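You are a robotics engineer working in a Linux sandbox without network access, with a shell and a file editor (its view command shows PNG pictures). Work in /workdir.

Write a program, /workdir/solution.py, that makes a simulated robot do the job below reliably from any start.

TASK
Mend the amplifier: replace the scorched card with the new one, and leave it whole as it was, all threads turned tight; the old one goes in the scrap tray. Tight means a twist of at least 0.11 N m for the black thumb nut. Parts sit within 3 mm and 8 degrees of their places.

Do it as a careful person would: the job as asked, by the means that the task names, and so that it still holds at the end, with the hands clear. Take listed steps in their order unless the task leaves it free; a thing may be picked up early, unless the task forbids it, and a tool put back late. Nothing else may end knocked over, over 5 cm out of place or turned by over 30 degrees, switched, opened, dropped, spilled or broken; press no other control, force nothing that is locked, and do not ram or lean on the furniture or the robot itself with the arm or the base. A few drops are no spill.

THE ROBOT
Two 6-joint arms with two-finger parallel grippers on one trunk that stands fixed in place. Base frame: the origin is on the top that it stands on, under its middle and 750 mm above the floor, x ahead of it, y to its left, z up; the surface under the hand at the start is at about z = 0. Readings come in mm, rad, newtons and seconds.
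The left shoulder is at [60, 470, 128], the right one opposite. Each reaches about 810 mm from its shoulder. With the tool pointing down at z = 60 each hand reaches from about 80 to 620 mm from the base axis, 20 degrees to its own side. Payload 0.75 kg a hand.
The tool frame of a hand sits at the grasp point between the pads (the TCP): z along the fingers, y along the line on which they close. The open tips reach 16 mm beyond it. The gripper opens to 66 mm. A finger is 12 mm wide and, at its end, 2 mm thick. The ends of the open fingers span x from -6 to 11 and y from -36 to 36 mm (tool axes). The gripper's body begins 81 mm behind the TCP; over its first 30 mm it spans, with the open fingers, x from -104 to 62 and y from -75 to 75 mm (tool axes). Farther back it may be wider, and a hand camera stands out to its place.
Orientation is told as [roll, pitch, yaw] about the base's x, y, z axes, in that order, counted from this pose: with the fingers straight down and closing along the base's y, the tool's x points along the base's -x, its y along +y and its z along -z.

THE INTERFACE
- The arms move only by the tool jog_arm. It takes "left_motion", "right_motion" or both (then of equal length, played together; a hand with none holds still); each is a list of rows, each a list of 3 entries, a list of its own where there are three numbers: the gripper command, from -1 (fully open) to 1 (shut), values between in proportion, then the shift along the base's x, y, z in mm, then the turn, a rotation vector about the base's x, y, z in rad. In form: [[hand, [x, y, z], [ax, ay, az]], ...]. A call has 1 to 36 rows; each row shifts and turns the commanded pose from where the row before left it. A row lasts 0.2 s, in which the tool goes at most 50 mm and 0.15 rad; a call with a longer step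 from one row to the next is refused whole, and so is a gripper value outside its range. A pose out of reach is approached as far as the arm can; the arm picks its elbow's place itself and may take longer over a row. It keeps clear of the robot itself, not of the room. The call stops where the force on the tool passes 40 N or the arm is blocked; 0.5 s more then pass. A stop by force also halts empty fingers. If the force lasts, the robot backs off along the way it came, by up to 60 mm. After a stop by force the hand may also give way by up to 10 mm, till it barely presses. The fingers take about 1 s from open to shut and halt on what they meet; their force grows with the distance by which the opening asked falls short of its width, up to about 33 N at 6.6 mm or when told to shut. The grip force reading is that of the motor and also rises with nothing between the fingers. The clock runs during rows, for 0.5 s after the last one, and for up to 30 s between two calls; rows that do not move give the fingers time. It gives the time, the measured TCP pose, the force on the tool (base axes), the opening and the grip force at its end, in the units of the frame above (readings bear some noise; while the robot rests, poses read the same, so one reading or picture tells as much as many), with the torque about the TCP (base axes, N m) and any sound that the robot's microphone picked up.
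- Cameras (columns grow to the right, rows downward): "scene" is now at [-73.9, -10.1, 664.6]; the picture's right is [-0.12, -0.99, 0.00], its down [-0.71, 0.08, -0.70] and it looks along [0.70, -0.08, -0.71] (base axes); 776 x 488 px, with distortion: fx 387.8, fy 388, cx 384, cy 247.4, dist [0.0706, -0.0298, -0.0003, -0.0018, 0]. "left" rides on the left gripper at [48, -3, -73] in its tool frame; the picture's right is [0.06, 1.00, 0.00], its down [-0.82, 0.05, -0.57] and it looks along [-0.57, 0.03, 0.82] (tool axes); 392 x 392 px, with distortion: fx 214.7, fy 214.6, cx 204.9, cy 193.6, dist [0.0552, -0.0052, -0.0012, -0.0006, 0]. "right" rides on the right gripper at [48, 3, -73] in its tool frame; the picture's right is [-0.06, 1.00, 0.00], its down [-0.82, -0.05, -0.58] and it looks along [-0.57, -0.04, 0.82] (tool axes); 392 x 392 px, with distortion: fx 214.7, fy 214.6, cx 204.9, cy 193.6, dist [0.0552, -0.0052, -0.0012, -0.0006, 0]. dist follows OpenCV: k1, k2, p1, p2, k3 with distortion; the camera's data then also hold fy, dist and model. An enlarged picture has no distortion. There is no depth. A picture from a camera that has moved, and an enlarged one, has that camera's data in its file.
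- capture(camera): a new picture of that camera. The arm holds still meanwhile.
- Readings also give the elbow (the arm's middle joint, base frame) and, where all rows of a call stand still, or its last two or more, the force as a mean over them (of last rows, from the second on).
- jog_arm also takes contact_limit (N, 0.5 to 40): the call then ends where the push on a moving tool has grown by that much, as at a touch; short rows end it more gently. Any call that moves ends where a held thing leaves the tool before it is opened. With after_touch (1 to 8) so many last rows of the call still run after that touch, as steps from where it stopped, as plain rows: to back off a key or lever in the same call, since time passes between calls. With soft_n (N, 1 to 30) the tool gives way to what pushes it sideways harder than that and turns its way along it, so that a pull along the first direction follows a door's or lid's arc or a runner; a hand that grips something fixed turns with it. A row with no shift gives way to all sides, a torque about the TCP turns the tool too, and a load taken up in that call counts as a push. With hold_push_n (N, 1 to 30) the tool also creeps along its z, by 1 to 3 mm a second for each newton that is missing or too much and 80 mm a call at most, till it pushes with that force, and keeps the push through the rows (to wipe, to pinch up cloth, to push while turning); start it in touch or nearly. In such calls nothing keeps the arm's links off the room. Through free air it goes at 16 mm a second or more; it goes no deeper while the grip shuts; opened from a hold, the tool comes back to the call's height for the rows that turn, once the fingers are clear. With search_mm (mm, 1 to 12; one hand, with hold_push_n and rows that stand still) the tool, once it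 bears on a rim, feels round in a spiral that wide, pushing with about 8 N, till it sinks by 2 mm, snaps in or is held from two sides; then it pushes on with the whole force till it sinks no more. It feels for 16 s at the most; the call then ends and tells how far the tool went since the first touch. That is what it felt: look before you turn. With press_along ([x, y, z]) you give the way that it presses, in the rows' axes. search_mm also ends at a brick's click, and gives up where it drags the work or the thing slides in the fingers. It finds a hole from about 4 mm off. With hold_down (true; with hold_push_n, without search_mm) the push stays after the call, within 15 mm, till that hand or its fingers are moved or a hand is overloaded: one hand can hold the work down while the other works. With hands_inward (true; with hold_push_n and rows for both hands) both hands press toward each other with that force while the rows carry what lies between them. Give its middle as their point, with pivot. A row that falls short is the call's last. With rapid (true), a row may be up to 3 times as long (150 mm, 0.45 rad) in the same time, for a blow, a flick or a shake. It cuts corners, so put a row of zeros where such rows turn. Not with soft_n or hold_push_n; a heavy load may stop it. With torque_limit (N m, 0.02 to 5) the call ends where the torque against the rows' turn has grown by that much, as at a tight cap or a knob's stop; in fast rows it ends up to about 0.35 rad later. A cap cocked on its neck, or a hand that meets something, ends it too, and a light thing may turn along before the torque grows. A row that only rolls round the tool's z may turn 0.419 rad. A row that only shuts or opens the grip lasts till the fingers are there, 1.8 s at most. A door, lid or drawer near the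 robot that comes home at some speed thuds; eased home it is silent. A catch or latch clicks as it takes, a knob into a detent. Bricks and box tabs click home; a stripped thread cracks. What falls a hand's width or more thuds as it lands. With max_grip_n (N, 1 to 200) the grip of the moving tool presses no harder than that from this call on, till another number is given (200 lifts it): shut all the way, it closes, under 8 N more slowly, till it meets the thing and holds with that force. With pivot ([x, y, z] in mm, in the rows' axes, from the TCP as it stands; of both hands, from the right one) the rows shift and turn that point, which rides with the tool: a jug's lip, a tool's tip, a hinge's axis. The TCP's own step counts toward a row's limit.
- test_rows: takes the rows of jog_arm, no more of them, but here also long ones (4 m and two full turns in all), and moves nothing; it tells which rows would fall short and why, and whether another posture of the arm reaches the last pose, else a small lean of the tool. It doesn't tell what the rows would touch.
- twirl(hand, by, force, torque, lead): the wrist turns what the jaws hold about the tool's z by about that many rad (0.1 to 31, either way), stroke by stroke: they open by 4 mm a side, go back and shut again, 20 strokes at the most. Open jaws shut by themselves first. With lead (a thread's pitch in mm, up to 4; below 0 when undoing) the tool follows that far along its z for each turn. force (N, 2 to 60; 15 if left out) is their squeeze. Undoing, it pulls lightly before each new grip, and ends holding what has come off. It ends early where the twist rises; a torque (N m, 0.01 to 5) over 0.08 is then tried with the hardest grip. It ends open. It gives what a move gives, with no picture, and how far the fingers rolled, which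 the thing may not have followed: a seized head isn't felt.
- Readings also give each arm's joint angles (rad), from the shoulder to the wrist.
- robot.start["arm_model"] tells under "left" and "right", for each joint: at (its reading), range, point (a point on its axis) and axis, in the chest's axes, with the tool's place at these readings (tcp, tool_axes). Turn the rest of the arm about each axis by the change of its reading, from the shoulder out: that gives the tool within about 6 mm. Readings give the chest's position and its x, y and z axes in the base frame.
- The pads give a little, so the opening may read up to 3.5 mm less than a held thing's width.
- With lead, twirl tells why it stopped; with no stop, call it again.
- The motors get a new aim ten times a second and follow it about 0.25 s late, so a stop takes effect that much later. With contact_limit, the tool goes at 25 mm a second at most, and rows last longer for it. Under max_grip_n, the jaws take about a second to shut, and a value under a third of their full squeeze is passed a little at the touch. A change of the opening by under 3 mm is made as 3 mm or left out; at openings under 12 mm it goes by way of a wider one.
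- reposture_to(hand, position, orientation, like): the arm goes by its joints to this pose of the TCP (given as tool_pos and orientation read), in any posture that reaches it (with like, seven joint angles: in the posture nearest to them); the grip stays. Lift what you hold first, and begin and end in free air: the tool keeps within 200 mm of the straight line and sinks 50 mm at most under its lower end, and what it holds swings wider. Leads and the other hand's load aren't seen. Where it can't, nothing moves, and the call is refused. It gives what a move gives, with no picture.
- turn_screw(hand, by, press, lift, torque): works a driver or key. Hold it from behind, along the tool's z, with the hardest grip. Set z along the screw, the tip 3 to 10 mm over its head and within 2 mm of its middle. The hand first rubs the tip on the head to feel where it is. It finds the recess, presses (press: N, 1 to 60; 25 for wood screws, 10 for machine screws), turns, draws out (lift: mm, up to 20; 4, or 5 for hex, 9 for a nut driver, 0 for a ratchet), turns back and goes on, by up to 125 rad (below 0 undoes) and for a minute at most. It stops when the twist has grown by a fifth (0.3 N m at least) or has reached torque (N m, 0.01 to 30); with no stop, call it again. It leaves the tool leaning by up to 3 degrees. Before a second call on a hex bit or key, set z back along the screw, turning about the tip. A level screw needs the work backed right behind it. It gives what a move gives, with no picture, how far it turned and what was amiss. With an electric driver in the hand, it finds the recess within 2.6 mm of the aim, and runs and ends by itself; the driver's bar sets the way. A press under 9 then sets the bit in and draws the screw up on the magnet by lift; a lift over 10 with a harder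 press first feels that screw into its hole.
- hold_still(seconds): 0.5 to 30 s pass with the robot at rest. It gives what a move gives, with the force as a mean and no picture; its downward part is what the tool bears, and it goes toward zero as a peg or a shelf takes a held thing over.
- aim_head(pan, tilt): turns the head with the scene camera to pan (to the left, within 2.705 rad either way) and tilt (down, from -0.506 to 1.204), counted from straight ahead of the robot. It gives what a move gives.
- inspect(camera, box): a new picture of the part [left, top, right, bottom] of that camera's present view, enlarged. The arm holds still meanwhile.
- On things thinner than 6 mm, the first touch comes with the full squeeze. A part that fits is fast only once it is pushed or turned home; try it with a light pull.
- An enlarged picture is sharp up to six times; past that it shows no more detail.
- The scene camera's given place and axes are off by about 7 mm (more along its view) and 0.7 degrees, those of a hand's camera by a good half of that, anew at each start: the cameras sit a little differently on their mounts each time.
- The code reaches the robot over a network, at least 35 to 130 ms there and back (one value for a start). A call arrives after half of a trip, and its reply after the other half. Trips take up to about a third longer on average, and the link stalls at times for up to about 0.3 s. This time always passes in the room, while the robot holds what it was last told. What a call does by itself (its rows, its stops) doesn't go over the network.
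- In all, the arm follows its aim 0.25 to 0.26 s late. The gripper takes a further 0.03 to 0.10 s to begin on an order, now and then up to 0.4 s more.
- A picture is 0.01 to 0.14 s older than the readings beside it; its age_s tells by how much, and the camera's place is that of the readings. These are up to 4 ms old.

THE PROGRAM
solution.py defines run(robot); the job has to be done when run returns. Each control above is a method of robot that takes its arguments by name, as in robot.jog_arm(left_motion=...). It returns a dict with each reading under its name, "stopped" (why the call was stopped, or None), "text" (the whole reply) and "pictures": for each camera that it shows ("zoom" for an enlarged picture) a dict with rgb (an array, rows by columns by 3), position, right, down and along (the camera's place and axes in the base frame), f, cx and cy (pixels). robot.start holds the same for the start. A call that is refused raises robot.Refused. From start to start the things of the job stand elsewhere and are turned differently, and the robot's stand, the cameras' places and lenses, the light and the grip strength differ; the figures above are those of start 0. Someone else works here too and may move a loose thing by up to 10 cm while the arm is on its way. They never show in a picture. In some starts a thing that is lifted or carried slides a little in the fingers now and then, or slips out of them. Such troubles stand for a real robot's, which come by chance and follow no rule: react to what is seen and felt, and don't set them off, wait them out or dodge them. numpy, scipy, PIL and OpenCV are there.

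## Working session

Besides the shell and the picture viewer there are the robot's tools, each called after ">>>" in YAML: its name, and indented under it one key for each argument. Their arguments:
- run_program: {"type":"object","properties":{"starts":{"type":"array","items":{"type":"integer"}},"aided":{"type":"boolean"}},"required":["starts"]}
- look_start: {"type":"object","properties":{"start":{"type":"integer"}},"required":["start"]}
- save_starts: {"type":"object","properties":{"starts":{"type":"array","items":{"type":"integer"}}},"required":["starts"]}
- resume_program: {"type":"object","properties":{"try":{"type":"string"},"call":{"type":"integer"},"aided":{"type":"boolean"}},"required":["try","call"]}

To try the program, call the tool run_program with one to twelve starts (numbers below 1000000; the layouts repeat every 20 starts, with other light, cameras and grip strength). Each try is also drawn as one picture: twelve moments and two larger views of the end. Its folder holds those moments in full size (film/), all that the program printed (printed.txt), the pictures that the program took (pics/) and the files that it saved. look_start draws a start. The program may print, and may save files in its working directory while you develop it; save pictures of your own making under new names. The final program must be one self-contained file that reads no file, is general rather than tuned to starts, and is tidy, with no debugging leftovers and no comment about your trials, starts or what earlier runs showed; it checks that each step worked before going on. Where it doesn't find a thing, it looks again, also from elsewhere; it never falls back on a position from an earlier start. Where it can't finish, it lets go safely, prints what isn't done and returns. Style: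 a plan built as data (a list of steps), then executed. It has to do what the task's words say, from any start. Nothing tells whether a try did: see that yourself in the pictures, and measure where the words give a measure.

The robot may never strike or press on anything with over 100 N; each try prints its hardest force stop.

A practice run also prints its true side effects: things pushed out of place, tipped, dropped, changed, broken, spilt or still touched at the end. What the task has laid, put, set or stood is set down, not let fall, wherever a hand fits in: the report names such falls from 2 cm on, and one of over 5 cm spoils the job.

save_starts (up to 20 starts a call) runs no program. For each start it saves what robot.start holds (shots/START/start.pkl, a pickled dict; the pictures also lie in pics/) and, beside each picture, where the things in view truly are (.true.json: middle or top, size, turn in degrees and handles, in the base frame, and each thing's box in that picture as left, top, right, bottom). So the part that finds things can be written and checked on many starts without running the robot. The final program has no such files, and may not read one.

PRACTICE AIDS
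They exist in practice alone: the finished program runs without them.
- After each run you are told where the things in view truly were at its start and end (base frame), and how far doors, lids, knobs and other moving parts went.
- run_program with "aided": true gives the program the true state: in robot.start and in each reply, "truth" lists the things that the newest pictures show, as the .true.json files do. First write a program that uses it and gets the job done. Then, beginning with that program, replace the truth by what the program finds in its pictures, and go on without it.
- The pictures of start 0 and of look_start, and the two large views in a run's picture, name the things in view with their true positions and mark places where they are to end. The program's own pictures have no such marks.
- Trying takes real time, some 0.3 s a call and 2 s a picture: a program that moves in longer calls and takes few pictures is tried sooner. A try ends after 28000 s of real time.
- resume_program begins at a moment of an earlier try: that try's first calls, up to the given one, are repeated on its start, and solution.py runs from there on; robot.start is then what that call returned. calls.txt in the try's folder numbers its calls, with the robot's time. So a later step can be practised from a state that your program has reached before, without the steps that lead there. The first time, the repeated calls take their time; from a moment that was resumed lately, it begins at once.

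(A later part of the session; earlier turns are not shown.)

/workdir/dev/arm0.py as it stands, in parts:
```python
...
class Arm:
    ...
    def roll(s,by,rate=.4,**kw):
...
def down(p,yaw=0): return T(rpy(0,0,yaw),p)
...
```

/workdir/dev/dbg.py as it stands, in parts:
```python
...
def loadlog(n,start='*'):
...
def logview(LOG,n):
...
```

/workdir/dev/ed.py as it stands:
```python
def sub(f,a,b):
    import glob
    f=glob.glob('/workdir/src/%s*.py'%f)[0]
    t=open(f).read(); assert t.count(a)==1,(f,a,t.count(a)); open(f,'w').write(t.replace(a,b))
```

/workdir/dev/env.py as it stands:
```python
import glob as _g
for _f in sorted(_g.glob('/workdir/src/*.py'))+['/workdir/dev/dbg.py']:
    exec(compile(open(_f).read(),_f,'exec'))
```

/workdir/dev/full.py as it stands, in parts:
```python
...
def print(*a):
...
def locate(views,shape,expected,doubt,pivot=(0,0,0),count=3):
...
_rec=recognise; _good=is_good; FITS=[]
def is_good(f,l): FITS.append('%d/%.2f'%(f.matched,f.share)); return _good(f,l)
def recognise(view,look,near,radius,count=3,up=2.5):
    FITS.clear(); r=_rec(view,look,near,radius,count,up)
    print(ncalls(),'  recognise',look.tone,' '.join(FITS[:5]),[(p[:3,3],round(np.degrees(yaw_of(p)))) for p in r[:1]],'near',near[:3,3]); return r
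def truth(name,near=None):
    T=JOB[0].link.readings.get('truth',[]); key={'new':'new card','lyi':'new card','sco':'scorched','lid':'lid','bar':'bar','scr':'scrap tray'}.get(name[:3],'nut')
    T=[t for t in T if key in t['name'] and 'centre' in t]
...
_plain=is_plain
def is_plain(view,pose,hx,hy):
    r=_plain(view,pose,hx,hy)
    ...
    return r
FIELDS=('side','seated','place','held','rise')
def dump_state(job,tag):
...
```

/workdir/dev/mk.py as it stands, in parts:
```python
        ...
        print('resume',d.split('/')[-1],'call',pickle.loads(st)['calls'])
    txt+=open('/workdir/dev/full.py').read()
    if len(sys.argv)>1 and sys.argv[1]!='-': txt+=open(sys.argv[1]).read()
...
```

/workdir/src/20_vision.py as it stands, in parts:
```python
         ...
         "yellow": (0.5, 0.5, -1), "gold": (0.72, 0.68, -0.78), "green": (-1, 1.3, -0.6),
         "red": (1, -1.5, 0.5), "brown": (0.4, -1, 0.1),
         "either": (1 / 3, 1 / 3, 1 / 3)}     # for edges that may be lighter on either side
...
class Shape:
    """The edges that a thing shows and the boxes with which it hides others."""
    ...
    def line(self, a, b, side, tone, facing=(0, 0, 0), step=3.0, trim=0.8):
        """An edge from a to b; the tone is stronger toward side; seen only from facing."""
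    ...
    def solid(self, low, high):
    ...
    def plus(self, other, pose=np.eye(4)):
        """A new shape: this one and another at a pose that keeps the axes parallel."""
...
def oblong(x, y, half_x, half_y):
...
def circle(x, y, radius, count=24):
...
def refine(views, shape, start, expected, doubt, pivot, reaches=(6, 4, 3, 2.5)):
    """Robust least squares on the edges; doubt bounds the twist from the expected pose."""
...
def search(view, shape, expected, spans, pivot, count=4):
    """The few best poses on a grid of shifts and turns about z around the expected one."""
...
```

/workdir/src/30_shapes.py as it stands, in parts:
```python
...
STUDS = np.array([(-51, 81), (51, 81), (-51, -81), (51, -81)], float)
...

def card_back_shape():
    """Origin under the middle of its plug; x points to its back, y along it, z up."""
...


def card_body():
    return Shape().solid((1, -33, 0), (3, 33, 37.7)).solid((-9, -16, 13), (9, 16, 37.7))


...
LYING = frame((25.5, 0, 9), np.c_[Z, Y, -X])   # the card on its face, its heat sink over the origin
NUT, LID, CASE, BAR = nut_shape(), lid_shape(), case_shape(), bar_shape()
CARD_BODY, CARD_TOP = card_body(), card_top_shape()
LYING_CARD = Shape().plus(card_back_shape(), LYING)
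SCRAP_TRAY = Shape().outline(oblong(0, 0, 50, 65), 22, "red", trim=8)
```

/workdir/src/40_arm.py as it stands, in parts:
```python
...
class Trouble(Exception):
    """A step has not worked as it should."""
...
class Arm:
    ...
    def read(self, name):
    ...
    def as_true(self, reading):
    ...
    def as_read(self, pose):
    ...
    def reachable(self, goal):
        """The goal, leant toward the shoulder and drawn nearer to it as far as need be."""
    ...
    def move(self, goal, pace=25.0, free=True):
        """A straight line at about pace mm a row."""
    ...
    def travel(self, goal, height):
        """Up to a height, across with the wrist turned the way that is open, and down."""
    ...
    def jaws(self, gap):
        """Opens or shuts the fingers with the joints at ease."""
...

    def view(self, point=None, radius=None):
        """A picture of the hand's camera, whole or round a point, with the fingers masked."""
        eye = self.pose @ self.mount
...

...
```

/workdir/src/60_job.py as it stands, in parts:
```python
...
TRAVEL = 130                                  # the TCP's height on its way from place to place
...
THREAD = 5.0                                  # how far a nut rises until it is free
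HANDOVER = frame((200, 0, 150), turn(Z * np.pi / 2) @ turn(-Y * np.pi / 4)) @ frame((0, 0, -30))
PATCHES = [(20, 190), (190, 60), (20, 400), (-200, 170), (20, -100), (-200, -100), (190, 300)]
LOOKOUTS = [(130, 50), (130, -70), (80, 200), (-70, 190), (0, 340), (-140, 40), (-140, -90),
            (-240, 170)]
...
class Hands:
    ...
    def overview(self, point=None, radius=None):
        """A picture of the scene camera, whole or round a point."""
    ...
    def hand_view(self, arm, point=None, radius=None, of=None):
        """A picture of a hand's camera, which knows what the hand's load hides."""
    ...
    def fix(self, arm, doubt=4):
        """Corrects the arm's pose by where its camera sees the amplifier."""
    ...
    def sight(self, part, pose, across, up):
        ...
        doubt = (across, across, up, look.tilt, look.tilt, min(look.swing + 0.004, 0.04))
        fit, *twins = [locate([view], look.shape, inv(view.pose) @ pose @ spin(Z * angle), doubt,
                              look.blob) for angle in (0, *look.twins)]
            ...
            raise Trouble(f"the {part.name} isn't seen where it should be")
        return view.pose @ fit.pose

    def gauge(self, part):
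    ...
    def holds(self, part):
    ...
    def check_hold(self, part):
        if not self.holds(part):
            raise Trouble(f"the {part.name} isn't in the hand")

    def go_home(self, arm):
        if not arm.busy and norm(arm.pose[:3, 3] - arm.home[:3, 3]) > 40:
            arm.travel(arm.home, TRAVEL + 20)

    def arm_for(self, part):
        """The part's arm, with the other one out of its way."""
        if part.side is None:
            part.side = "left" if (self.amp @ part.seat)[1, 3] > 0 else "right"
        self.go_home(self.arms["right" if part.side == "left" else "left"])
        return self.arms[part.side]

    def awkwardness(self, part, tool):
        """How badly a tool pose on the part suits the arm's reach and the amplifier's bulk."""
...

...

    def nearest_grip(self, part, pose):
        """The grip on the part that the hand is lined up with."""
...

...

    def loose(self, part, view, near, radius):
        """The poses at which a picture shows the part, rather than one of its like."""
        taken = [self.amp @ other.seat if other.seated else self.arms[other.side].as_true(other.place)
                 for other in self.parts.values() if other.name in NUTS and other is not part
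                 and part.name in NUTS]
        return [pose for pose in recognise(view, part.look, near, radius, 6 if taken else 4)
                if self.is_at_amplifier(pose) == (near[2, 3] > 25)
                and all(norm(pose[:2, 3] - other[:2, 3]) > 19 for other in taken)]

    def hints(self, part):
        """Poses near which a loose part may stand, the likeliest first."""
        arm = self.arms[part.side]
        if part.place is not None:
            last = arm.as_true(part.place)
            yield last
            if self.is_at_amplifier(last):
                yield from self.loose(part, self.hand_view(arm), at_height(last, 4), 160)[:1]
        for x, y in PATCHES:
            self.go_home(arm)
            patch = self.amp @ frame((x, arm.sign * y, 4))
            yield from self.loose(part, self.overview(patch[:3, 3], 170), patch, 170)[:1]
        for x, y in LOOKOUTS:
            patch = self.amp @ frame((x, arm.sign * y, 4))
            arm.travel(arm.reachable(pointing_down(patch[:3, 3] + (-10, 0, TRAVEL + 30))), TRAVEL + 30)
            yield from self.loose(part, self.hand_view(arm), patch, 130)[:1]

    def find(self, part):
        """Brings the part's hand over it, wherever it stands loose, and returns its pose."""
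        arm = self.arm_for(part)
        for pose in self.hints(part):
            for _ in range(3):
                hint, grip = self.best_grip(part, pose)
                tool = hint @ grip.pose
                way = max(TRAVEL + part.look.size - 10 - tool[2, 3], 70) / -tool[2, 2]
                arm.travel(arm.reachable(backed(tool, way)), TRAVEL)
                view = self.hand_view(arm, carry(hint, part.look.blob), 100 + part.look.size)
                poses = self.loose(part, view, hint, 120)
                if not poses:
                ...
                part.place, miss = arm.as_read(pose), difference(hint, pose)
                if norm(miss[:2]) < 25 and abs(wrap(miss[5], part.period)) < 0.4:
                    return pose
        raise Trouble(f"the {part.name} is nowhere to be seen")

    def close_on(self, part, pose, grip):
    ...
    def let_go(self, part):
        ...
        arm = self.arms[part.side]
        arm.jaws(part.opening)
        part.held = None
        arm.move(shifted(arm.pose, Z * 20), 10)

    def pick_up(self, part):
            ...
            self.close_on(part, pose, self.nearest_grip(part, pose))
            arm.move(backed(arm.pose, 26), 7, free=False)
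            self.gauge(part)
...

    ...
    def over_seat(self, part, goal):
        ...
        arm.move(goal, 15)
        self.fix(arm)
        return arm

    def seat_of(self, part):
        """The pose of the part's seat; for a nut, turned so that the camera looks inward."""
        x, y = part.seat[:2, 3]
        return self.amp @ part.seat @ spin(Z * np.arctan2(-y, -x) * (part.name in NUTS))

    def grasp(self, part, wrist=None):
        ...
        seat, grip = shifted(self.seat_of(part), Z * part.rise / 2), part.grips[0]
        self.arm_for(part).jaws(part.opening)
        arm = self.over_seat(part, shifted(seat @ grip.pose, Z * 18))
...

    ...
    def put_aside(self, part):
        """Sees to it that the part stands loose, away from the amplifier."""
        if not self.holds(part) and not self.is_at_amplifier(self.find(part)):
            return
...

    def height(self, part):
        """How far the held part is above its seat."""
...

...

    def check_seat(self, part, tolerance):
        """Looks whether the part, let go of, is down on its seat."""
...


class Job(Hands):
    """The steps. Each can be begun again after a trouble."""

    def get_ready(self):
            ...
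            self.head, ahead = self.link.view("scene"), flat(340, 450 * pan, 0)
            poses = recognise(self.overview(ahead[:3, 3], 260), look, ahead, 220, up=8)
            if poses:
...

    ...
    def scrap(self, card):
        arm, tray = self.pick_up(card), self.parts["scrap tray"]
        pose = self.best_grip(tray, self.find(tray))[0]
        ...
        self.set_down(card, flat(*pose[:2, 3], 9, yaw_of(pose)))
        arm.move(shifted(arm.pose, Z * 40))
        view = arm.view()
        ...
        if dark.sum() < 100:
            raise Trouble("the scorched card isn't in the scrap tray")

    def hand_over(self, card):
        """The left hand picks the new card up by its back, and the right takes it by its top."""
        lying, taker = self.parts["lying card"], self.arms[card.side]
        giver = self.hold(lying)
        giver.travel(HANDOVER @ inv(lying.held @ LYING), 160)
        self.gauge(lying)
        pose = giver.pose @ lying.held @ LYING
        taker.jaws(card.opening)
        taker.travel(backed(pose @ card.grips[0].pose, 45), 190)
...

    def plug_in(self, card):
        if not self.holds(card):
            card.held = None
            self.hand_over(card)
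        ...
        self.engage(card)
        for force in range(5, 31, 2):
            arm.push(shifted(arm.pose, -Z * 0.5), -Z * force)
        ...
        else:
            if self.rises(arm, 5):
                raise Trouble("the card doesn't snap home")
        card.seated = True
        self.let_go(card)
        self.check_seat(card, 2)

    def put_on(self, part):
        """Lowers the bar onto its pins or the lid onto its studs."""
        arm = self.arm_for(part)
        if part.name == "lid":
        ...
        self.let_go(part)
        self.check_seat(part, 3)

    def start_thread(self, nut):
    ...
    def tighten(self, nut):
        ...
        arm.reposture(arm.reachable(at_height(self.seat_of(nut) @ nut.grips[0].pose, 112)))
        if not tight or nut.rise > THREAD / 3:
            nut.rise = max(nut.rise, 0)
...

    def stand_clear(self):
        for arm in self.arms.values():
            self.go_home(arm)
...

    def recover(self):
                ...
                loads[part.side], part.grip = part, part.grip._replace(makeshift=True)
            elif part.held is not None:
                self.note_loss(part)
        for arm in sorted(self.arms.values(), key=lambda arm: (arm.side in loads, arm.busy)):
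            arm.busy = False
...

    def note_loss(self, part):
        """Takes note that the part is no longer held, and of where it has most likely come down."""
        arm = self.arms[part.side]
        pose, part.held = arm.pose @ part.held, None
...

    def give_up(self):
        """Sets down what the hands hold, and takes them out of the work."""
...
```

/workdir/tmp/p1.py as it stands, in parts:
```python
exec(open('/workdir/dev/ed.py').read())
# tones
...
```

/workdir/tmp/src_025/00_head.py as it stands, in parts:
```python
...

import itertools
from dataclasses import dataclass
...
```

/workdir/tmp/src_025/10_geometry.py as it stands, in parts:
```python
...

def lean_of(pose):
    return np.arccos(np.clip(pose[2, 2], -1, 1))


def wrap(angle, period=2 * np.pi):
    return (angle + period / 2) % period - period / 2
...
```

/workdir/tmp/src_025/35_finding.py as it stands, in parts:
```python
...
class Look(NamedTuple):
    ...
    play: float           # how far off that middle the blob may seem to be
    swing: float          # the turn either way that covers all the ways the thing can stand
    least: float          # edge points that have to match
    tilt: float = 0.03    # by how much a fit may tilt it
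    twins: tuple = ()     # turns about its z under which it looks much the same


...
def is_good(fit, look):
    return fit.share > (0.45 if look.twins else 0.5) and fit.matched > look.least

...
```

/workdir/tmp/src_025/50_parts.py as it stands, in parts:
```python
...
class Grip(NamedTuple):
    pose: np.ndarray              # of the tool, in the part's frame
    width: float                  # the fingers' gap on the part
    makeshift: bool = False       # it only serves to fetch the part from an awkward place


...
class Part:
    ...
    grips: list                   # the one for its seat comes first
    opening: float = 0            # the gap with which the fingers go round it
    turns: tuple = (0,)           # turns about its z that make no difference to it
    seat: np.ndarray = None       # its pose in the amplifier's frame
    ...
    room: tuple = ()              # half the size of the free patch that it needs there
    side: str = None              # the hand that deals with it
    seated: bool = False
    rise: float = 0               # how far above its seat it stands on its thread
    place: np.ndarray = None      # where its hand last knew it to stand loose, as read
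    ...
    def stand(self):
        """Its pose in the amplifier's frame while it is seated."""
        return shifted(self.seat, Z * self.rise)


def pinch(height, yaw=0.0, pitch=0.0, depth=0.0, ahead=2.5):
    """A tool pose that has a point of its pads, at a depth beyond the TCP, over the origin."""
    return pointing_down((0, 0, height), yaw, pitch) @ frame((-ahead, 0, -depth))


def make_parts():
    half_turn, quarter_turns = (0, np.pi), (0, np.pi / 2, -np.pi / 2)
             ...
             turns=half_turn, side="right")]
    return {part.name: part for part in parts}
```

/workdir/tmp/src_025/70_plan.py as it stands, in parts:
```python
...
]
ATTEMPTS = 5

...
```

View /workdir/tmp/a.png

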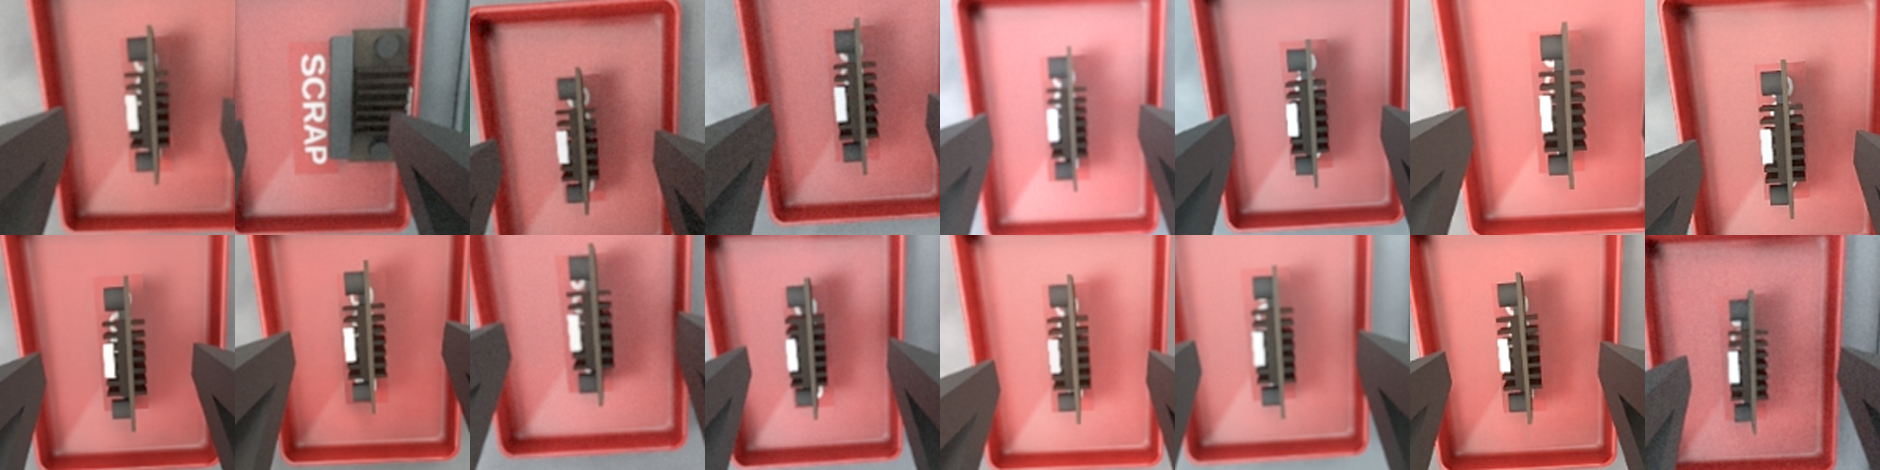

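```bash
cd /workdir && cat > tmp/p2.py <<'EOF'
exec(open('/workdir/dev/ed.py').read())
import re
def cut(f,a,b,new):
    import glob
    f=glob.glob('/workdir/src/%s*.py'%f)[0]; t=open(f).read(); assert t.count(a)==1,(a,t.count(a)); i=t.index(a); j=t.index(b,i); open(f,'w').write(t[:i]+new+t[j:])
sub('20','"brown": (0.4, -1, 0.1)','"sooty": (0.15, -1, -0.1)')
cut('30','def card_back_shape','def card_body','''def card_back_shape(board, fins):
    """Origin under the middle of its plug; x points to its back, y along it, z up."""
    shape = Shape().solid((2.5, -14, 13.3), (8.4, 14, 37.7)).solid((1.4, -32, 11.5), (2, 32, 37.5))
    shape.outline(oblong(-7, 0, 2.8, 7.1), 38.3, "light", step=0.85)
    shape.line((2.5, -33, 11), (2.5, 33, 11), Z, board, X, 2)
    shape.line((0.6, -28.5, -0.5), (0.6, 28.5, -0.5), -Z, "either", X, 1.2)
    for side in (-1, 1):
        shape.line((2.5, side * 17, 38.4), (2.5, side * 33, 38.4), -Z, board, X, 2)
        shape.line((2.5, side * 33.2, 11), (2.5, side * 33.2, 38), -side * Y, board, X, 2)
        shape.line((2.8, side * 30.1, 1.5), (2.8, side * 30.1, 10), side * Y, "either", X, 1.2)
        for y in range(-15, 16, 5):
            end = 25.5 + side * 12.5
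            shape.line((9, y + side, 13), (9, y + side, 38), -side * Y, fins, X, 4, 2)
            shape.line((9, y - 0.5, end), (9, y + 0.5, end), -side * Z, fins, X)
    return shape


def card_front_shape():
    shape = Shape().solid((-3.5, -15, 13.3), (1, 15, 37.7))
    shape.line((-2.9, -30, 11), (-2.9, 30, 11), Z, "green", -X, 2)
    shape.line((-0.3, -28.5, -0.4), (-0.3, 28.5, -0.4), -Z, "either", -X, 1.2)
    for side in (-1, 1):
        shape.line((1.3, side * 17, 38.1), (1.3, side * 33, 38.1), -Z, "green", -X, 2)
        shape.line((1.3, side * 33.1, 11), (1.3, side * 33.1, 38), -side * Y, "green", -X, 2)
        shape.line((-2.9, side * 30, 1.5), (-2.9, side * 30, 10), side * Y, "either", -X, 1.2)
        shape.solid((-7.2, side * 25 - 4, 22), (1, side * 25 + 4, 30))
        rim = circle(side * 25, 26, 5.1, 24)
        for a, b in zip(rim, np.roll(rim, 1, 0)):
            shape.line((-7.9, *a), (-7.9, *b), (0, *(rim.mean(0) - a) / 5), "blue", -X)
        for y in range(-15, 16, 5):
            end, step = 25.5 + side * 12.6, 2 if y * side == 15 else 7
            shape.line((-9, y + side, 13), (-9, y + side, 38), -side * Y, "light", -X, step, 2)
            shape.line((-9, y - 0.5, end), (-9, y + 0.5, end), -side * Z, "light", -X)
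    return shape


''')
sub('30','''NUT, LID, CASE, BAR =''','''FLIP = frame((0, 0, 18), turn(X * np.pi))      # turns the lying card onto its back
HALF_TURN = spin(Z * np.pi)
NUT, LID, CASE, BAR =''')
sub('30','''LYING_CARD = Shape().plus(card_back_shape(), LYING)
''','''LYING_CARD = Shape().plus(card_back_shape("green", "light").plus(card_front_shape()), LYING)
FALLEN_CARD = Shape().plus(card_back_shape("sooty", "dark"), LYING)
''')
sub('35','''    twins: tuple = ()     # turns about its z under which it looks much the same
''','''    twins: tuple = ()     # other poses, in its own frame, in which it looks much the same
    share: float = 0.5    # of its visible edge points that have to match
''')
sub('35','fit.share > (0.45 if look.twins else 0.5) and','fit.share > look.share and')
cut('35','def recognise','def is_plain','''def recognise(view, look, stances, radius, count=3, up=2.5):
    """Poses of the thing within radius of poses in which it might stand, the likeliest first."""
    blob, doubt, fits = np.array(look.blob, float), (5, 5, up, look.tilt, look.tilt, 0.1), []
    for stance in stances:
        middle = carry(stance, blob)
        for place in [middle, *blobs(view, look, middle, radius, count)]:
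            expected = inv(view.pose) @ shifted(stance, place - middle)
            starts = search(view, look.shape, expected, (look.play, look.play, 0, look.swing), blob, 3)
            starts += [starts[0] @ twin for twin in look.twins]
            fits.append(max((refine([view], look.shape, start, start, doubt, blob)
                             for start in starts), key=lambda fit: fit.score))
        count = 2
    fits.sort(key=lambda fit: -fit.score)
    return [view.pose @ fit.pose for fit in fits if is_good(fit, look)]


''')
# ---- parts
sub('50','''    width: float                  # the fingers' gap on the part
''','''    width: float                  # the fingers' gap on the part
    opening: float = 36           # the gap with which they go round it
''')
sub('50','''    opening: float = 0            # the gap with which the fingers go round it
''','')
sub('50','''    side: str = None              # the hand that deals with it
    seated: bool = False
''','''    lying: str = None             # the name under which it goes when it lies flat
    side: str = None              # the hand that deals with it
    seated: bool = False
    fallen: bool = False          # it may lie anyhow
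''')
sub('50','''        return shifted(self.seat, Z * self.rise)
''','''        return shifted(self.seat, Z * self.rise)

    def missed(self, words):
        """The trouble of not seeing it; from now on, a poorer likeness will do."""
        self.look = self.look._replace(share=max(self.look.share - 0.04, 0.36))
        return Trouble(f"the {self.name} {words}")
''')
cut('50','def make_parts','    return {part.name','''def card_grips(yaws, width, opening, makeshift):
    """Grips on the fins of a lying card, upright and leant."""
    return [Grip(pinch(16 + 2.5 * abs(pitch), yaw, pitch, 12), width, opening, makeshift or pitch != 0)
            for pitch in (0, 0.3, -0.3, 0.6, -0.6) for yaw in yaws]


def make_parts():
    half_turn, quarter_turns = (0, np.pi), (0, np.pi / 2, -np.pi / 2)
    upright = dict(grips=[Grip(pinch(40, -np.pi / 2, 0.3), 17, 44)], seat=frame((0, -28, 12)), lead=8,
                   side="right")
    nut_grips = [Grip(pinch(19, ahead=1), 20.7),
                 *[Grip(pinch(9.5, 0, pitch, 10), 20.7, 36, True) for pitch in (0.5, -0.5)]]
    across = card_grips((np.pi / 2, -np.pi / 2), 24, 46, True)
    front = [Grip(pinch(14, yaw, 0, 12), 59, 66) for yaw in half_turn] + across
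    lying_grips = (card_grips(half_turn, 30.7, 52, False) + across
                   + [grip._replace(pose=FLIP @ grip.pose) for grip in front])
    parts = [
        Part(name, Look(NUT, "dark", (0, 0, 10), 11, 8, 0, 14, 0.004), nut_grips, quarter_turns,
             frame((*stud, 66)), 8, [(-116, y, 5) for y in range(30, 400, 60)], (13, 24), seated=True)
        for name, stud in zip(NUTS, STUDS)]
    parts += [
        Part("lid", Look(LID, "blue", (0, 0, 3), 80, 50, np.pi / 2, 60), [Grip(pinch(25), 13.5)],
             half_turn, frame((0, 0, 63)), 11,
             [(-240, 170, 0), (-240, 110, 0), (-70, 230, 5), (-70, 310, 5)], (70, 100), seated=True),
        Part("bar", Look(BAR, "yellow", (0, 0, 8), 14, 30, np.pi / 2, 40, 0.01),
             [Grip(pinch(19, -np.pi / 2, 0.3), 11.7)], half_turn, frame((0, -28, 51)), 9,
             [(x, y, 5) for y in (190, 310) for x in (-60, -110)], (22, 58), side="right", seated=True),
        Part("scorched card", Look(CARD_BODY, "dark", (0, 0, 20), 20, 20, np.pi, 40), **upright,
             lying="fallen card", seated=True),
        Part("fallen card", Look(FALLEN_CARD, "dark", (5, 0, 15), 16, 14, np.pi, 50, 0.06,
                                 (HALF_TURN,), 0.42), across, side="right"),
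        Part("new card", Look(CARD_TOP, "green", (0, 0, 38), 20, 10, np.pi, 40, 0.04), **upright,
             lying="lying card"),
        Part("lying card", Look(LYING_CARD, "striped", (0, 0, 17), 11, 10, np.pi, 60, 0.06,
                                (HALF_TURN, FLIP, FLIP @ HALF_TURN), 0.45), lying_grips,
             spots=[(x, y, 5) for y in (200, 290) for x in (-60, 0)], room=(45, 45), side="left"),
        Part("transformer", None, [Grip(pinch(0, np.pi / 2, 0.6, 16, -2.6), 0)],
             seat=frame((0, 51, 43.7)), side="left"),
        Part("scrap tray", Look(SCRAP_TRAY, "red", (0, 0, 12), 50, 45, 0.6, 45), upright["grips"],
             half_turn, side="right")]
''')
# ---- hands
cut('60','        fit, *twins = [locate','        return view.pose @ fit.pose','''        fit, *twins = [locate([view], look.shape, inv(view.pose) @ pose @ twin, doubt, look.blob)
                       for twin in (frame(), *look.twins)]
        fit = max([fit] + [twin for twin in twins if twin.score > 1.08 * fit.score],
                  key=lambda fit: fit.score)
        if not is_good(fit, look):
            raise part.missed("isn't seen where it should be")
''')
cut('60','    def awkwardness','    def nearest_grip','''    def awkwardness(self, part, tool, opening):
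        """How badly a tool pose suits the reach of the part's arm and the amplifier's bulk."""
        arm, half = self.arms[part.side], opening / 2
        outline = carry(inv(self.amp) @ tool, [(x, side * y, z) for side in (-1, 1) for x, y, z in (
            (-6, half + 3, 16), (11, half + 3, 16), (-10, half + 12, -5), (14, half + 12, -5),
            (-12, half + 20, -25), (17, half + 20, -25), (-20, half + 32, -50), (20, half + 32, -50),
            (-104, 75, -81), (62, 75, -81), (-104, 0, -81), (62, 0, -60))])
        slack = min(*arm.slack(tool), *arm.slack(backed(tool, 28)))
        inside = np.min([72, 99, 78] - abs(outline), axis=1)
        if not self.parts["lid"].seated and self.is_at_amplifier(tool):
            inside = np.minimum(inside, np.max(abs(outline[:, :2]) - [58, 80], axis=1))
        outward = tool[:3, 0] @ (arm.chain.points[0] - tool[:3, 3]) / 600
        return 20 * (slack < 0) - 4 * min(slack, 0.3) + np.maximum(inside, 0).sum() + 0.3 * outward

    def best_grip(self, part, pose):
        """The part's pose, turned as makes no difference to it, and the handiest grip on it."""
        choices = []
        for grip, angle in itertools.product(part.grips, part.turns):
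            turned = pose @ spin(Z * angle)
            tool = turned @ grip.pose
            if tool[2, 2] < 0:
                choices.append((self.awkwardness(part, tool, grip.opening) + 3 * grip.makeshift
                                + 6 * np.arccos(min(-tool[2, 2], 1)) + abs(angle), turned, grip))
        return min(choices, key=lambda choice: choice[0])[1:]

    def handiest(self, part, spot):
        """The pose in which the held part is best set down on a spot, with the same side up."""
        turns = part.turns if part.turns[1:] else np.arange(-1, 3) * np.pi / 2
        flip = FLIP if (self.arms[part.side].pose @ part.held)[2, 2] < 0 else frame()
        angle = min(turns, key=lambda angle: abs(angle) + self.awkwardness(
            part, spot @ spin(Z * angle) @ flip @ inv(part.held), part.grip.opening))
        return spot @ spin(Z * angle) @ flip

''')
cut('60','    def loose(','    def find(','''    def loose(self, part, view, near, radius):
        """The poses at which a picture shows the part, rather than one of its like."""
        taken = [self.amp @ other.seat if other.seated else self.arms[other.side].as_true(other.place)
                 for other in self.parts.values() if other.name in NUTS and other is not part
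                 and part.name in NUTS]
        stances = [near]
        if part.fallen:
            stances += [flat(*near[:2, 3], z) for z in (4, 18, 68)]
            stances += [flat(*near[:2, 3], 4 + part.look.size * tilt, way) @ spin(X * tilt)
                        for tilt in (0.3, 0.6) for way in np.arange(4) * np.pi / 2]
        floor = 50 if self.parts["lid"].seated else -10
        return [pose for pose in recognise(view, part.look, stances, radius, 6 if taken else 4)
                if (pose[2, 3] > floor or not self.is_at_amplifier(pose))
                and all(norm(pose[:2, 3] - other[:2, 3]) > 19 for other in taken)]

    def hints(self, part):
        """Poses near which a loose part may stand, the likeliest first."""
        arm = self.arms[part.side]
        last = [] if part.place is None else [arm.as_true(part.place)]
        yield from last
        for patch in last + [self.amp @ frame((x, arm.sign * y, 4)) for x, y in PATCHES]:
            self.go_home(arm)
            yield from self.loose(part, self.overview(patch[:3, 3], 170), patch, 170)[:1]
        for x, y in LOOKOUTS:
            patch = self.amp @ frame((x, arm.sign * y, 4))
            arm.travel(arm.reachable(pointing_down(patch[:3, 3] + (-10, 0, TRAVEL + 30))), TRAVEL + 30)
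            yield from self.loose(part, self.hand_view(arm), patch, 130)[:1]

''')
sub('60','''                if norm(miss[:2]) < 25 and abs(wrap(miss[5], part.period)) < 0.4:
                    return pose
        raise Trouble(f"the {part.name} is nowhere to be seen")
''','''                if norm(miss[:3]) < 25 and norm([*miss[3:5], wrap(miss[5], part.period)]) < 0.4:
                    return pose
        part.fallen = True
        raise part.missed("is nowhere to be seen")
''')
sub('60','''        arm.jaws(part.opening)
        part.held = None
        arm.move(shifted''','''        arm.jaws(part.grip.opening)
        part.held, part.fallen = None, False
        arm.move(shifted''')
cut('60','''        if not self.holds(part):
            part.held = None
            arm.jaws(part.opening)''','            arm.move(backed(arm.pose, 26)','''        if not self.holds(part):
            self.note_loss(part)
            arm.open_to(part.grips[0].opening)
            pose, grip = self.best_grip(part, self.find(part))
            arm.open_to(grip.opening)
            arm.travel(backed(pose @ grip.pose, 28), TRAVEL)
            pose = self.sight(part, pose, 4, 2)
            arm.move(backed(pose @ self.nearest_grip(part, pose).pose, 12), 8)
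            pose = self.sight(part, pose, 2, 1)
            grip = self.nearest_grip(part, pose)
            arm.open_to(grip.opening)
            self.close_on(part, pose, grip)
''')
sub('40','''    def view(self, point=None, radius=None):
        """A picture of the hand's''','''    def open_to(self, gap):
        if abs(self.gap - gap) > 3:
            self.jaws(gap)

    def view(self, point=None, radius=None):
        """A picture of the hand's''')
cut('60','        if not self.holds(part) and not self.is_at_amplifier(self.find','    def height(','''        if part.held is None and not part.fallen:
            self.find(part)
            return
        arm, view = self.pick_up(part), self.overview()
        for x, y, z in part.spots:
            spot = self.amp @ frame((x, arm.sign * y, z))
            if is_plain(view, spot, *part.room):
                self.set_down(part, self.handiest(part, spot))
                self.sight(part, arm.as_true(part.place), 3, 1)
                return
        raise Trouble(f"there is no room for the {part.name}")

''')
sub('60','self.arm_for(part).jaws(part.opening)','self.arm_for(part).open_to(grip.opening)')
cut('60','    def check_seat','\n\nclass Job','''    def looks_seated(self, part, tolerance):
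        """Looks, from other places too if need be, whether the part is down on its seat."""
        arm, seat = self.arms[part.side], self.amp @ part.seat
        for shift in ((0, 0, 0), (-8, 8, 10), (16, -16, 10)):
            if any(shift):
                arm.move(arm.reachable(shifted(arm.pose, shift)), 10)
                self.fix(arm)
            with contextlib.suppress(Trouble):
                if self.sight(part, seat, 0.8, 4)[2, 3] - seat[2, 3] < tolerance:
                    return True
        return False

    def note_loss(self, part):
        """Takes note that the part is no longer held, and of where it has most likely come down."""
        if part.held is not None and not part.seated:
            pose = self.arms[part.side].pose @ part.held
            level = part.seat[2, 3] if part.seat is not None and self.is_at_amplifier(pose) else 4
            lying = self.parts[part.lying or part.name]
            lying.place = self.arms[lying.side].as_read(flat(*pose[:2, 3], level, yaw_of(pose)))
            lying.fallen = True
        part.held = None
''')
sub('00','import itertools','import contextlib\nimport itertools')
cut('60','''    def note_loss(self, part):
        """Takes note that the part is no longer held, and of where it has most likely come down."""
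        arm =''','    def give_up','')
sub('60','''            elif part.held is not None:
                self.note_loss(part)''','''            else:
                self.note_loss(part)''')
sub('60','look, ahead, 220, up=8','look, [ahead], 220, up=8')
cut('60','        arm, tray = self.pick_up(card)','        arm.move(shifted(arm.pose, Z * 40))','''        fallen, tray = self.parts[card.lying], self.parts["scrap tray"]
        if not self.holds(card):
            self.note_loss(card)
            card = fallen
        arm = self.pick_up(card)
        pose = self.best_grip(tray, self.find(tray))[0]
        spot = inv(pose) @ self.handiest(card, flat(*pose[:2, 3], 9, yaw_of(pose)))
        arm.travel(at_height(pose @ spot, 50) @ inv(card.held), TRAVEL)
        pose = self.sight(tray, pose, 5, 2)
        self.set_down(card, at_height(pose @ spot, 9))
''')
sub('60','''            raise Trouble("the scorched card isn't in the scrap tray")''','''            fallen.place, fallen.fallen = card.place, True
            raise Trouble("the scorched card isn't in the scrap tray")''')
sub('60','''"""The left hand picks the new card up by its back, and the right takes it by its top."""''','''"""The left hand picks the new card up as it lies, and the right takes it by its top."""''')
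sub('60','''        lying, taker = self.parts["lying card"], self.arms[card.side]
        giver = self.hold(lying)
        giver.travel(HANDOVER @ inv(lying.held @ LYING), 160)
''','''        lying, taker = self.parts[card.lying], self.arms[card.side]
        giver, by_front = self.hold(lying), lying.held[2, 2] > 0
        giver.travel(HANDOVER @ spin(Z * np.pi * by_front) @ inv(lying.held @ LYING), 160)
''')
sub('60','taker.jaws(card.opening)','taker.open_to(card.grips[0].opening)')
cut('60','''        if not self.holds(card):
            card.held = None''','        for force in range(5, 31, 2):','''        arm = self.arms[card.side]
        if card.seated:
            self.grasp(card)
        else:
            if not self.holds(card):
                self.note_loss(card)
                self.hand_over(card)
            self.over_seat(card, self.aim(card, card.lead + 12))
            self.gauge(card)
            arm.move(self.aim(card, card.lead + 3), 8)
            self.fix(arm)
            self.link.heard = ""
            self.engage(card)
''')
sub('60','''            if self.rises(arm, 5):
                raise Trouble("the card doesn't snap home")
        card.seated = True
        self.let_go(card)
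        self.check_seat(card, 2)
''','''            if self.rises(arm, 5):
                card.seated = False
                raise Trouble("the card doesn't snap home")
        card.seated = True
        self.let_go(card)
        if not self.looks_seated(card, 2):
            self.link.heard = ""
            raise Trouble("the card stands too high")
''')
sub('60','''        arm = self.arm_for(part)
        if part.name == "lid":
            if self.holds(part):
                self.put_aside(part)
''','''        arm = self.arm_for(part)
        self.lift_off(part)
        if part.name == "lid":
            if part.held is not None or part.fallen:
                self.put_aside(part)
''')
sub('60','''        self.check_seat(part, 3)
''','''        if not self.looks_seated(part, 3):
            raise Trouble(f"the {part.name} doesn't sit right")
''')
cut('60','        if not tight or nut.rise > THREAD / 3:','\n    def stand_clear','''        self.fix(arm)
        if not (tight and nut.rise < THREAD / 3 and self.looks_seated(nut, THREAD)):
            nut.rise = max(nut.rise, 0)
            self.unscrew(nut)
            raise Trouble(f"the {nut.name} doesn't run down on its thread")
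        nut.rise = 0
''')
sub('70','ATTEMPTS = 5','ATTEMPTS = 6')
sub('10','''def lean_of(pose):
    return np.arccos(np.clip(pose[2, 2], -1, 1))


''','')
t=open('/workdir/dev/full.py').read()
t=t.replace("'near',near[:3,3])","'near',near[0][:3,3],len(near))").replace("for p in r[:1]]","for p in r[:1]],[round(np.degrees(np.arccos(min(p[2,2],1)))) for p in r[:1]]").replace("FIELDS=('side',","FIELDS=('fallen','side',").replace("'sco':'scorched',","'sco':'scorched','fal':'scorched',")
t=t.replace("def is_good(f,l): FITS.append('%d/%.2f'%(f.matched,f.share))","def is_good(f,l): FITS.append('%d/%.2f'%(f.matched,f.share))")
open('/workdir/dev/full.py','w').write(t)
EOF
python3 tmp/p2.py && grep -n "opening\|lean_of\|check_seat" src/60_job.py | head -20
```

```text
111:    def awkwardness(self, part, tool, opening):
113:        arm, half = self.arms[part.side], opening / 2
132:                choices.append((self.awkwardness(part, tool, grip.opening) + 3 * grip.makeshift
141:            part, spot @ spin(Z * angle) @ flip @ inv(part.held), part.grip.opening))
213:        arm.jaws(part.grip.opening)
222:            arm.open_to(part.grips[0].opening)
224:            arm.open_to(grip.opening)
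230:            arm.open_to(grip.opening)
260:        self.arm_for(part).open_to(grip.opening)
463:        taker.open_to(card.grips[0].opening)
```

```bash
cd /workdir && cat > tmp/p3.py <<'EOF'
exec(open('/workdir/dev/ed.py').read())
sub('60','''        spot = inv(pose) @ self.handiest(card, flat(*pose[:2, 3], 9, yaw_of(pose)))
        arm.travel(at_height(pose @ spot, 50) @ inv(card.held), TRAVEL)
''','''        spot = self.handiest(card, flat(*pose[:2, 3], 50, yaw_of(pose)))
        arm.travel(spot @ inv(card.held), TRAVEL)
''')
sub('60','self.set_down(card, at_height(pose @ spot, 9))','self.set_down(card, flat(*pose[:2, 3], 9, yaw_of(spot)))')
EOF
python3 tmp/p3.py; cat > tmp/t3.py <<'EOF'
exec(open('/workdir/dev/env.py').read())
import glob,time
from multiprocessing import Pool
PARTS=make_parts()
def stances(part,near):
    return [near]+[flat(*near[:2,3],z) for z in (4,18,68)]+[flat(*near[:2,3],4+part.look.size*t,w)@spin(X*t) for t in (.3,.6) for w in np.arange(4)*np.pi/2]
_g=is_good; F=[]
def is_good(f,l): F.append(f); return _g(f,l)
def rec(v,name,near,radius,thorough):
    p=PARTS[name]; F.clear(); t=time.time(); recognise(v,p.look,stances(p,near) if thorough else [near],radius,4); P=v.pose@F[0].pose
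    return '%d/%.2f %s tilt %d %.0fs'%(F[0].matched,F[0].share,P[:3,3].round(),np.degrees(np.arccos(P[2,2])),time.time()-t)
def twins(v,expected,doubt,look):
    return [locate([v],look.shape,expected@t,doubt,look.blob) for t in (frame(),*look.twins)]
def reg(d):
    st,L=pickle.load(open(d+'/log.pkl','rb')); out=[]; look=PARTS['lying card'].look
    for n,c,kw,r,rd in L:
        if str(r.get('who','')).endswith('lying card'):
            v=logview(L,n); v.solids=r['solids']; f=twins(v,r['expected']@HALF_TURN,r['doubt'],look)
            out.append((max(f[0].score,f[1].score),max(f[2].score,f[3].score),max(f[0].share,f[1].share)))
    return out
def up(a):
    s,n=a; st,L=loadlog(26,s); c=[t for t in L[-1][3].get('truth',[]) if t['name']=='new card']; c=c[0]['centre'] if c else (485,179,14)
    v=logview(L,n); r=[x for x in L if x[0]==n][0][3]
    if 'eye' in r: v.pose=r['eye']
    return s,n,'eye' in r,rec(v,'lying card',flat(c[0]+20,c[1]-15,c[2]-9),100,False),rec(v,'lying card',flat(c[0]+20,c[1]-15,4),100,True)
if __name__=='__main__':
    with Pool(8) as p:
        a=np.array(sum(p.map(reg,sorted(glob.glob('/workdir/runs/025_start*'))),[])); a=a[a[:,0]>20]
        print(len(a),'flip/true score max',np.sort(a[:,1]/a[:,0])[-4:],'share min',np.sort(a[:,2])[:4])
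        for r in p.map(up,[(3,72),(3,74),(3,76),(3,82),(3,86),(12,46),(12,48),(12,50),(12,56),(16,44),(16,46),(16,48),(16,62),(16,64),(15,84),(15,86),(15,89),(15,91)]): print(*r)
EOF
nproc; for s in 3 12 16; do grep -E "scene|recognise" runs/026_start$s/out.txt | tail -2 | cut -c1-80; done
```

```text
2
71 scene
73   recognise striped 142/0.60 141/0.60 48/0.17 [(array([232.3, -39.4,   5.5]),
45 scene
47   recognise striped 132/0.56 132/0.56 48/0.20 45/0.18 [(array([278.1,  63.6, 
43 scene
45   recognise striped 119/0.50 71/0.30 [(array([220.4,  72.7,   5.5]), 150)] ne
```

```bash
cd /workdir && sed -i 's/Pool(8)/Pool(2)/; s/\[(3,72).*\]): print/[(3,71),(3,73),(3,76),(3,82),(3,86),(12,45),(12,47),(12,56),(16,43),(16,45),(16,62),(16,64),(15,84),(15,86),(15,89),(15,91)]): print/' tmp/t3.py && time OMP_NUM_THREADS=1 python3 tmp/t3.py
```

```text
44 flip/true score max [0.83 0.85 0.85 0.88] share min [0.74 0.75 0.75 0.76]
3 71 True 227/0.84 [232. -41.  26.] tilt 179 2s 230/0.85 [227. -41.  34.] tilt 178 19s
3 73 False 194/0.72 [233. -40.  23.] tilt 178 3s 194/0.72 [233. -40.  23.] tilt 178 29s
3 76 False 137/0.58 [232. -39.   5.] tilt 4 4s 194/0.72 [233. -40.  23.] tilt 178 30s
3 82 False 125/0.53 [233. -40.   6.] tilt 2 4s 176/0.65 [233. -40.  24.] tilt 179 30s
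3 86 False 102/0.50 [230. -38.   6.] tilt 1 6s 102/0.50 [230. -38.   6.] tilt 1 49s
12 45 True 77/0.33 [327. -18.  66.] tilt 3 3s 91/0.38 [276.  11.  11.] tilt 41 17s
12 47 False 176/0.66 [278.  63.  85.] tilt 178 4s 176/0.66 [278.  63.  85.] tilt 178 15s
12 56 False 61/0.29 [334.  -9.  63.] tilt 1 4s 94/0.40 [272.  76.  22.] tilt 7 18s
16 43 True 208/0.78 [223.  75.  24.] tilt 169 2s 216/0.81 [219.  74.  34.] tilt 168 18s
16 45 False 193/0.73 [223.  77.  26.] tilt 169 3s 193/0.73 [223.  77.  26.] tilt 169 28s
16 62 False 86/0.37 [221.  71.   7.] tilt 2 8s 88/0.38 [223.  74.   7.] tilt 2 62s
16 64 False 81/0.37 [222.  74.   7.] tilt 2 8s 90/0.36 [222.  73.  24.] tilt 178 57s
15 84 True 105/0.40 [494. 175.  23.] tilt 169 2s 107/0.41 [496. 177.  22.] tilt 162 19s
15 86 False 166/0.70 [497. 173.  -1.] tilt 16 4s 207/0.79 [499. 176.  22.] tilt 160 29s
15 89 False 107/0.45 [498. 174.   8.] tilt 3 4s 193/0.72 [501. 178.  25.] tilt 160 29s
15 91 False 71/0.26 [495. 173.   6.] tilt 3 6s 101/0.37 [495. 173.   6.] tilt 19 48s
real	5m23.733s
user	9m55.167s
sys	0m1.629s
```

```bash
cd /workdir && cat > tmp/p4.py <<'EOF'
exec(open('/workdir/dev/ed.py').read())
exec(open('/workdir/tmp/p2.py').read().split("sub('20'")[0])
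cut('35','def recognise','def is_plain','''def recognise(view, look, stances, radius, count=3, up=2.5):
    """Poses of the thing within radius of poses in which it might stand, the likeliest first."""
    blob, doubt, fits = np.array(look.blob, float), (5, 5, up, look.tilt, look.tilt, 0.1), []
    spans, tries = (look.play, look.play, 0, look.swing), 2 if look.twins else 3
    for stance in stances:
        middle = carry(stance, blob)
        for place in [middle, *blobs(view, look, middle, radius, 2 if fits else count)]:
            expected = inv(view.pose) @ shifted(stance, place - middle)
            starts = [start for twin in (frame(), *look.twins)
                      for start in search(view, look.shape, expected @ twin, spans, blob, tries)]
            fits.append(max((refine([view], look.shape, start, start, doubt, blob)
                             for start in starts), key=lambda fit: fit.score))
        fits.sort(key=lambda fit: -fit.score)
        if fits[0].share > 0.7 and is_good(fits[0], look):
            break
    return [view.pose @ fit.pose for fit in fits if is_good(fit, look)]


''')
sub('35','''    swing: float          # the turn either way that covers all the ways the thing can stand''','''    swing: float          # the turn either way that, with its twins, covers all the ways it stands''')
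sub('50','(5, 0, 15), 16, 14, np.pi, 50','(5, 0, 15), 16, 14, np.pi / 2, 50')
sub('50','(0, 0, 17), 11, 10, np.pi, 60','(0, 0, 17), 11, 10, np.pi / 2, 60')
sub('50','''    def missed(''','''    def stances(self, pose):
        """The poses in which to seek it at a place: after a fall, also on top of things or tilted."""
        level = [flat(*pose[:2, 3], z) for z in (4, 18, 68)]
        tilted = [flat(*pose[:2, 3], 4 + self.look.size * tilt, way) @ spin(X * tilt)
                  for tilt in (0.3, 0.6) for way in np.arange(4) * np.pi / 2]
        return [pose, *level, *tilted] if self.fallen else [pose]

    def missed(''')
cut('60','        stances = [near]\n','        floor = 50','')
sub('60','def loose(self, part, view, near, radius)','def loose(self, part, view, stances, radius)')
cut('60','        last = [] if part.place is None','        for x, y in LOOKOUTS','''        patches = [[self.amp @ frame((x, arm.sign * y, 4))] for x, y in PATCHES]
        if part.place is not None:
            patches.insert(0, part.stances(arm.as_true(part.place)))
            yield patches[0][0]
        for stances in patches:
            self.go_home(arm)
            yield from self.loose(part, self.overview(stances[0][:3, 3], 170), stances, 170)[:1]
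''')
sub('60','self.hand_view(arm), patch, 130)','self.hand_view(arm), [patch], 130)')
sub('60','self.loose(part, view, hint, 120)','self.loose(part, view, part.stances(hint), 120)')
EOF
python3 tmp/p4.py; cat > tmp/t3.py <<'EOF'
exec(open('/workdir/dev/env.py').read())
import glob,time,re
from multiprocessing import Pool
PARTS=make_parts()
_g=is_good; F=[]
def is_good(f,l): F.append(f); return _g(f,l)
def rec(v,name,near,radius,thorough):
    p=PARTS[name]; p.fallen=thorough; F.clear(); t=time.time(); recognise(v,p.look,p.stances(near),radius,4); f=max(F,key=lambda f:f.score); P=v.pose@f.pose
    return '%d/%.2f %s yaw %d tilt %d %.0fs'%(f.matched,f.share,P[:3,3].round(),np.degrees(np.arctan2(P[1,0],P[0,0])),np.degrees(np.arccos(P[2,2])),time.time()-t)
def getview(L,n):
    v=logview(L,n); r=[x for x in L if x[0]==n][0][3]
    if 'eye' in r: v.pose=r['eye']
    return v
def one(a):
    run,s,n,name,near,th=a; st,L=loadlog(run,s)
    return run,s,n,name,rec(getview(L,n),name,flat(*near),120,th)
def old(a):
    row,t=a; v=logview([row],row[0]); return 'old',t['centre'],rec(v,'fallen card',flat(t['centre'][0]+20,t['centre'][1],4),120,True)
if __name__=='__main__':
    J=[(26,3,76,'lying card',(240,-60,4),False),(26,3,82,'lying card',(240,-60,4),False),(26,15,86,'lying card',(500,160,4),False),(26,15,89,'lying card',(500,160,4),True),
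       (25,34,193,'fallen card',(350,40,12),True),(25,34,186,'fallen card',(350,40,12),True),(25,34,183,'fallen card',(350,40,12),True),
       (24,6,139,'lid',(248,78,4),True),(24,6,141,'lid',(248,78,4),True),(24,6,137,'lid',(248,78,4),True)]
    for s in (21,23,25,33):
        for l in open(glob.glob('/workdir/runs/025_start%d/out.txt'%s)[0]):
            m=re.match(r'(\d+) +recognise striped (\S+) .*array\(\[(.*?)\]\), (-?\d+)',l)
            if m: print(s,m.groups()); J.append((25,s,int(m[1]),'lying card',(np.array(eval(m[3]))+[15,10,0]).tolist(),False))
    with Pool(2) as p:
        for r in p.map(one,J,1): print(*r)
        for r in p.map(old,[a for a in pickle.load(open('/workdir/tmp/old.pkl','rb')) if a[1]['tilt']>80]): print(*r)
EOF
time OMP_NUM_THREADS=1 python3 tmp/t3.py
```

```text
21 ('194', '208/0.88', '330.4, 272.4,   4. ', '-135')
21 ('196', '224/0.79', '328.6, 271.8,   3.8', '-135')
23 ('188', '244/0.86', '437.3, 245.6,   4.4', '94')
23 ('190', '205/0.72', '433.6, 237.8,   2.2', '93')
25 ('197', '173/0.73', '306.2, 248.4,   4. ', '-81')
25 ('199', '166/0.70', '306.2, 246.3,   3.7', '-81')
25 ('214', '129/0.63', '347.7, 285. ,   3.6', '-80')
25 ('216', '164/0.70', '347.3, 285.1,   4.9', '-79')
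33 ('194', '236/0.87', '286.4, 186. ,   5.4', '54')
33 ('196', '186/0.65', '285.3, 180. ,   6.6', '53')
26 3 76 lying card 195/0.72 [233. -40.  23.] yaw -130 tilt 178 6s
26 3 82 lying card 98/0.41 [226. -33.   6.] yaw -130 tilt 2 6s
26 15 86 lying card 207/0.79 [500. 176.  21.] yaw 131 tilt 161 6s
26 15 89 lying card 193/0.72 [501. 178.  25.] yaw 131 tilt 160 30s
25 34 193 fallen card 115/0.49 [327.  38.   6.] yaw 0 tilt 9 15s
25 34 186 fallen card 127/0.54 [326.  38.   6.] yaw 0 tilt 3 11s
25 34 183 fallen card 116/0.43 [332.  43.   7.] yaw -15 tilt 33 15s
24 6 139 lid 210/0.91 [324.  27.  74.] yaw 0 tilt 0 2s
24 6 141 lid 308/0.97 [319.  27.  73.] yaw 0 tilt 0 3s
24 6 137 lid 361/0.97 [319.  27.  73.] yaw 0 tilt 0 3s
25 21 194 lying card 208/0.88 [331. 273.   3.] yaw -135 tilt 2 4s
25 21 196 lying card 224/0.79 [329. 272.   4.] yaw -134 tilt 1 6s
25 23 188 lying card 186/0.60 [438. 246.  22.] yaw 93 tilt 177 4s
25 23 190 lying card 205/0.72 [434. 238.   2.] yaw 92 tilt 1 7s
25 25 197 lying card 174/0.74 [306. 248.   4.] yaw -81 tilt 1 4s
25 25 199 lying card 166/0.70 [306. 246.   4.] yaw -80 tilt 2 4s
25 25 214 lying card 128/0.63 [348. 285.   4.] yaw -79 tilt 8 3s
25 25 216 lying card 165/0.70 [347. 285.   5.] yaw -78 tilt 2 5s
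25 33 194 lying card 235/0.87 [286. 186.   7.] yaw 54 tilt 2 5s
25 33 196 lying card 186/0.65 [285. 180.   7.] yaw 53 tilt 1 6s
old [417.0, -194.0, 18.0] 93/0.46 [ 430. -184.   16.] yaw 178 tilt 10 20s
old [415.0, -253.0, 18.0] 108/0.57 [ 428. -254.    7.] yaw -171 tilt 15 21s
real	1m38.492s
user	3m6.403s
sys	0m1.086s
```

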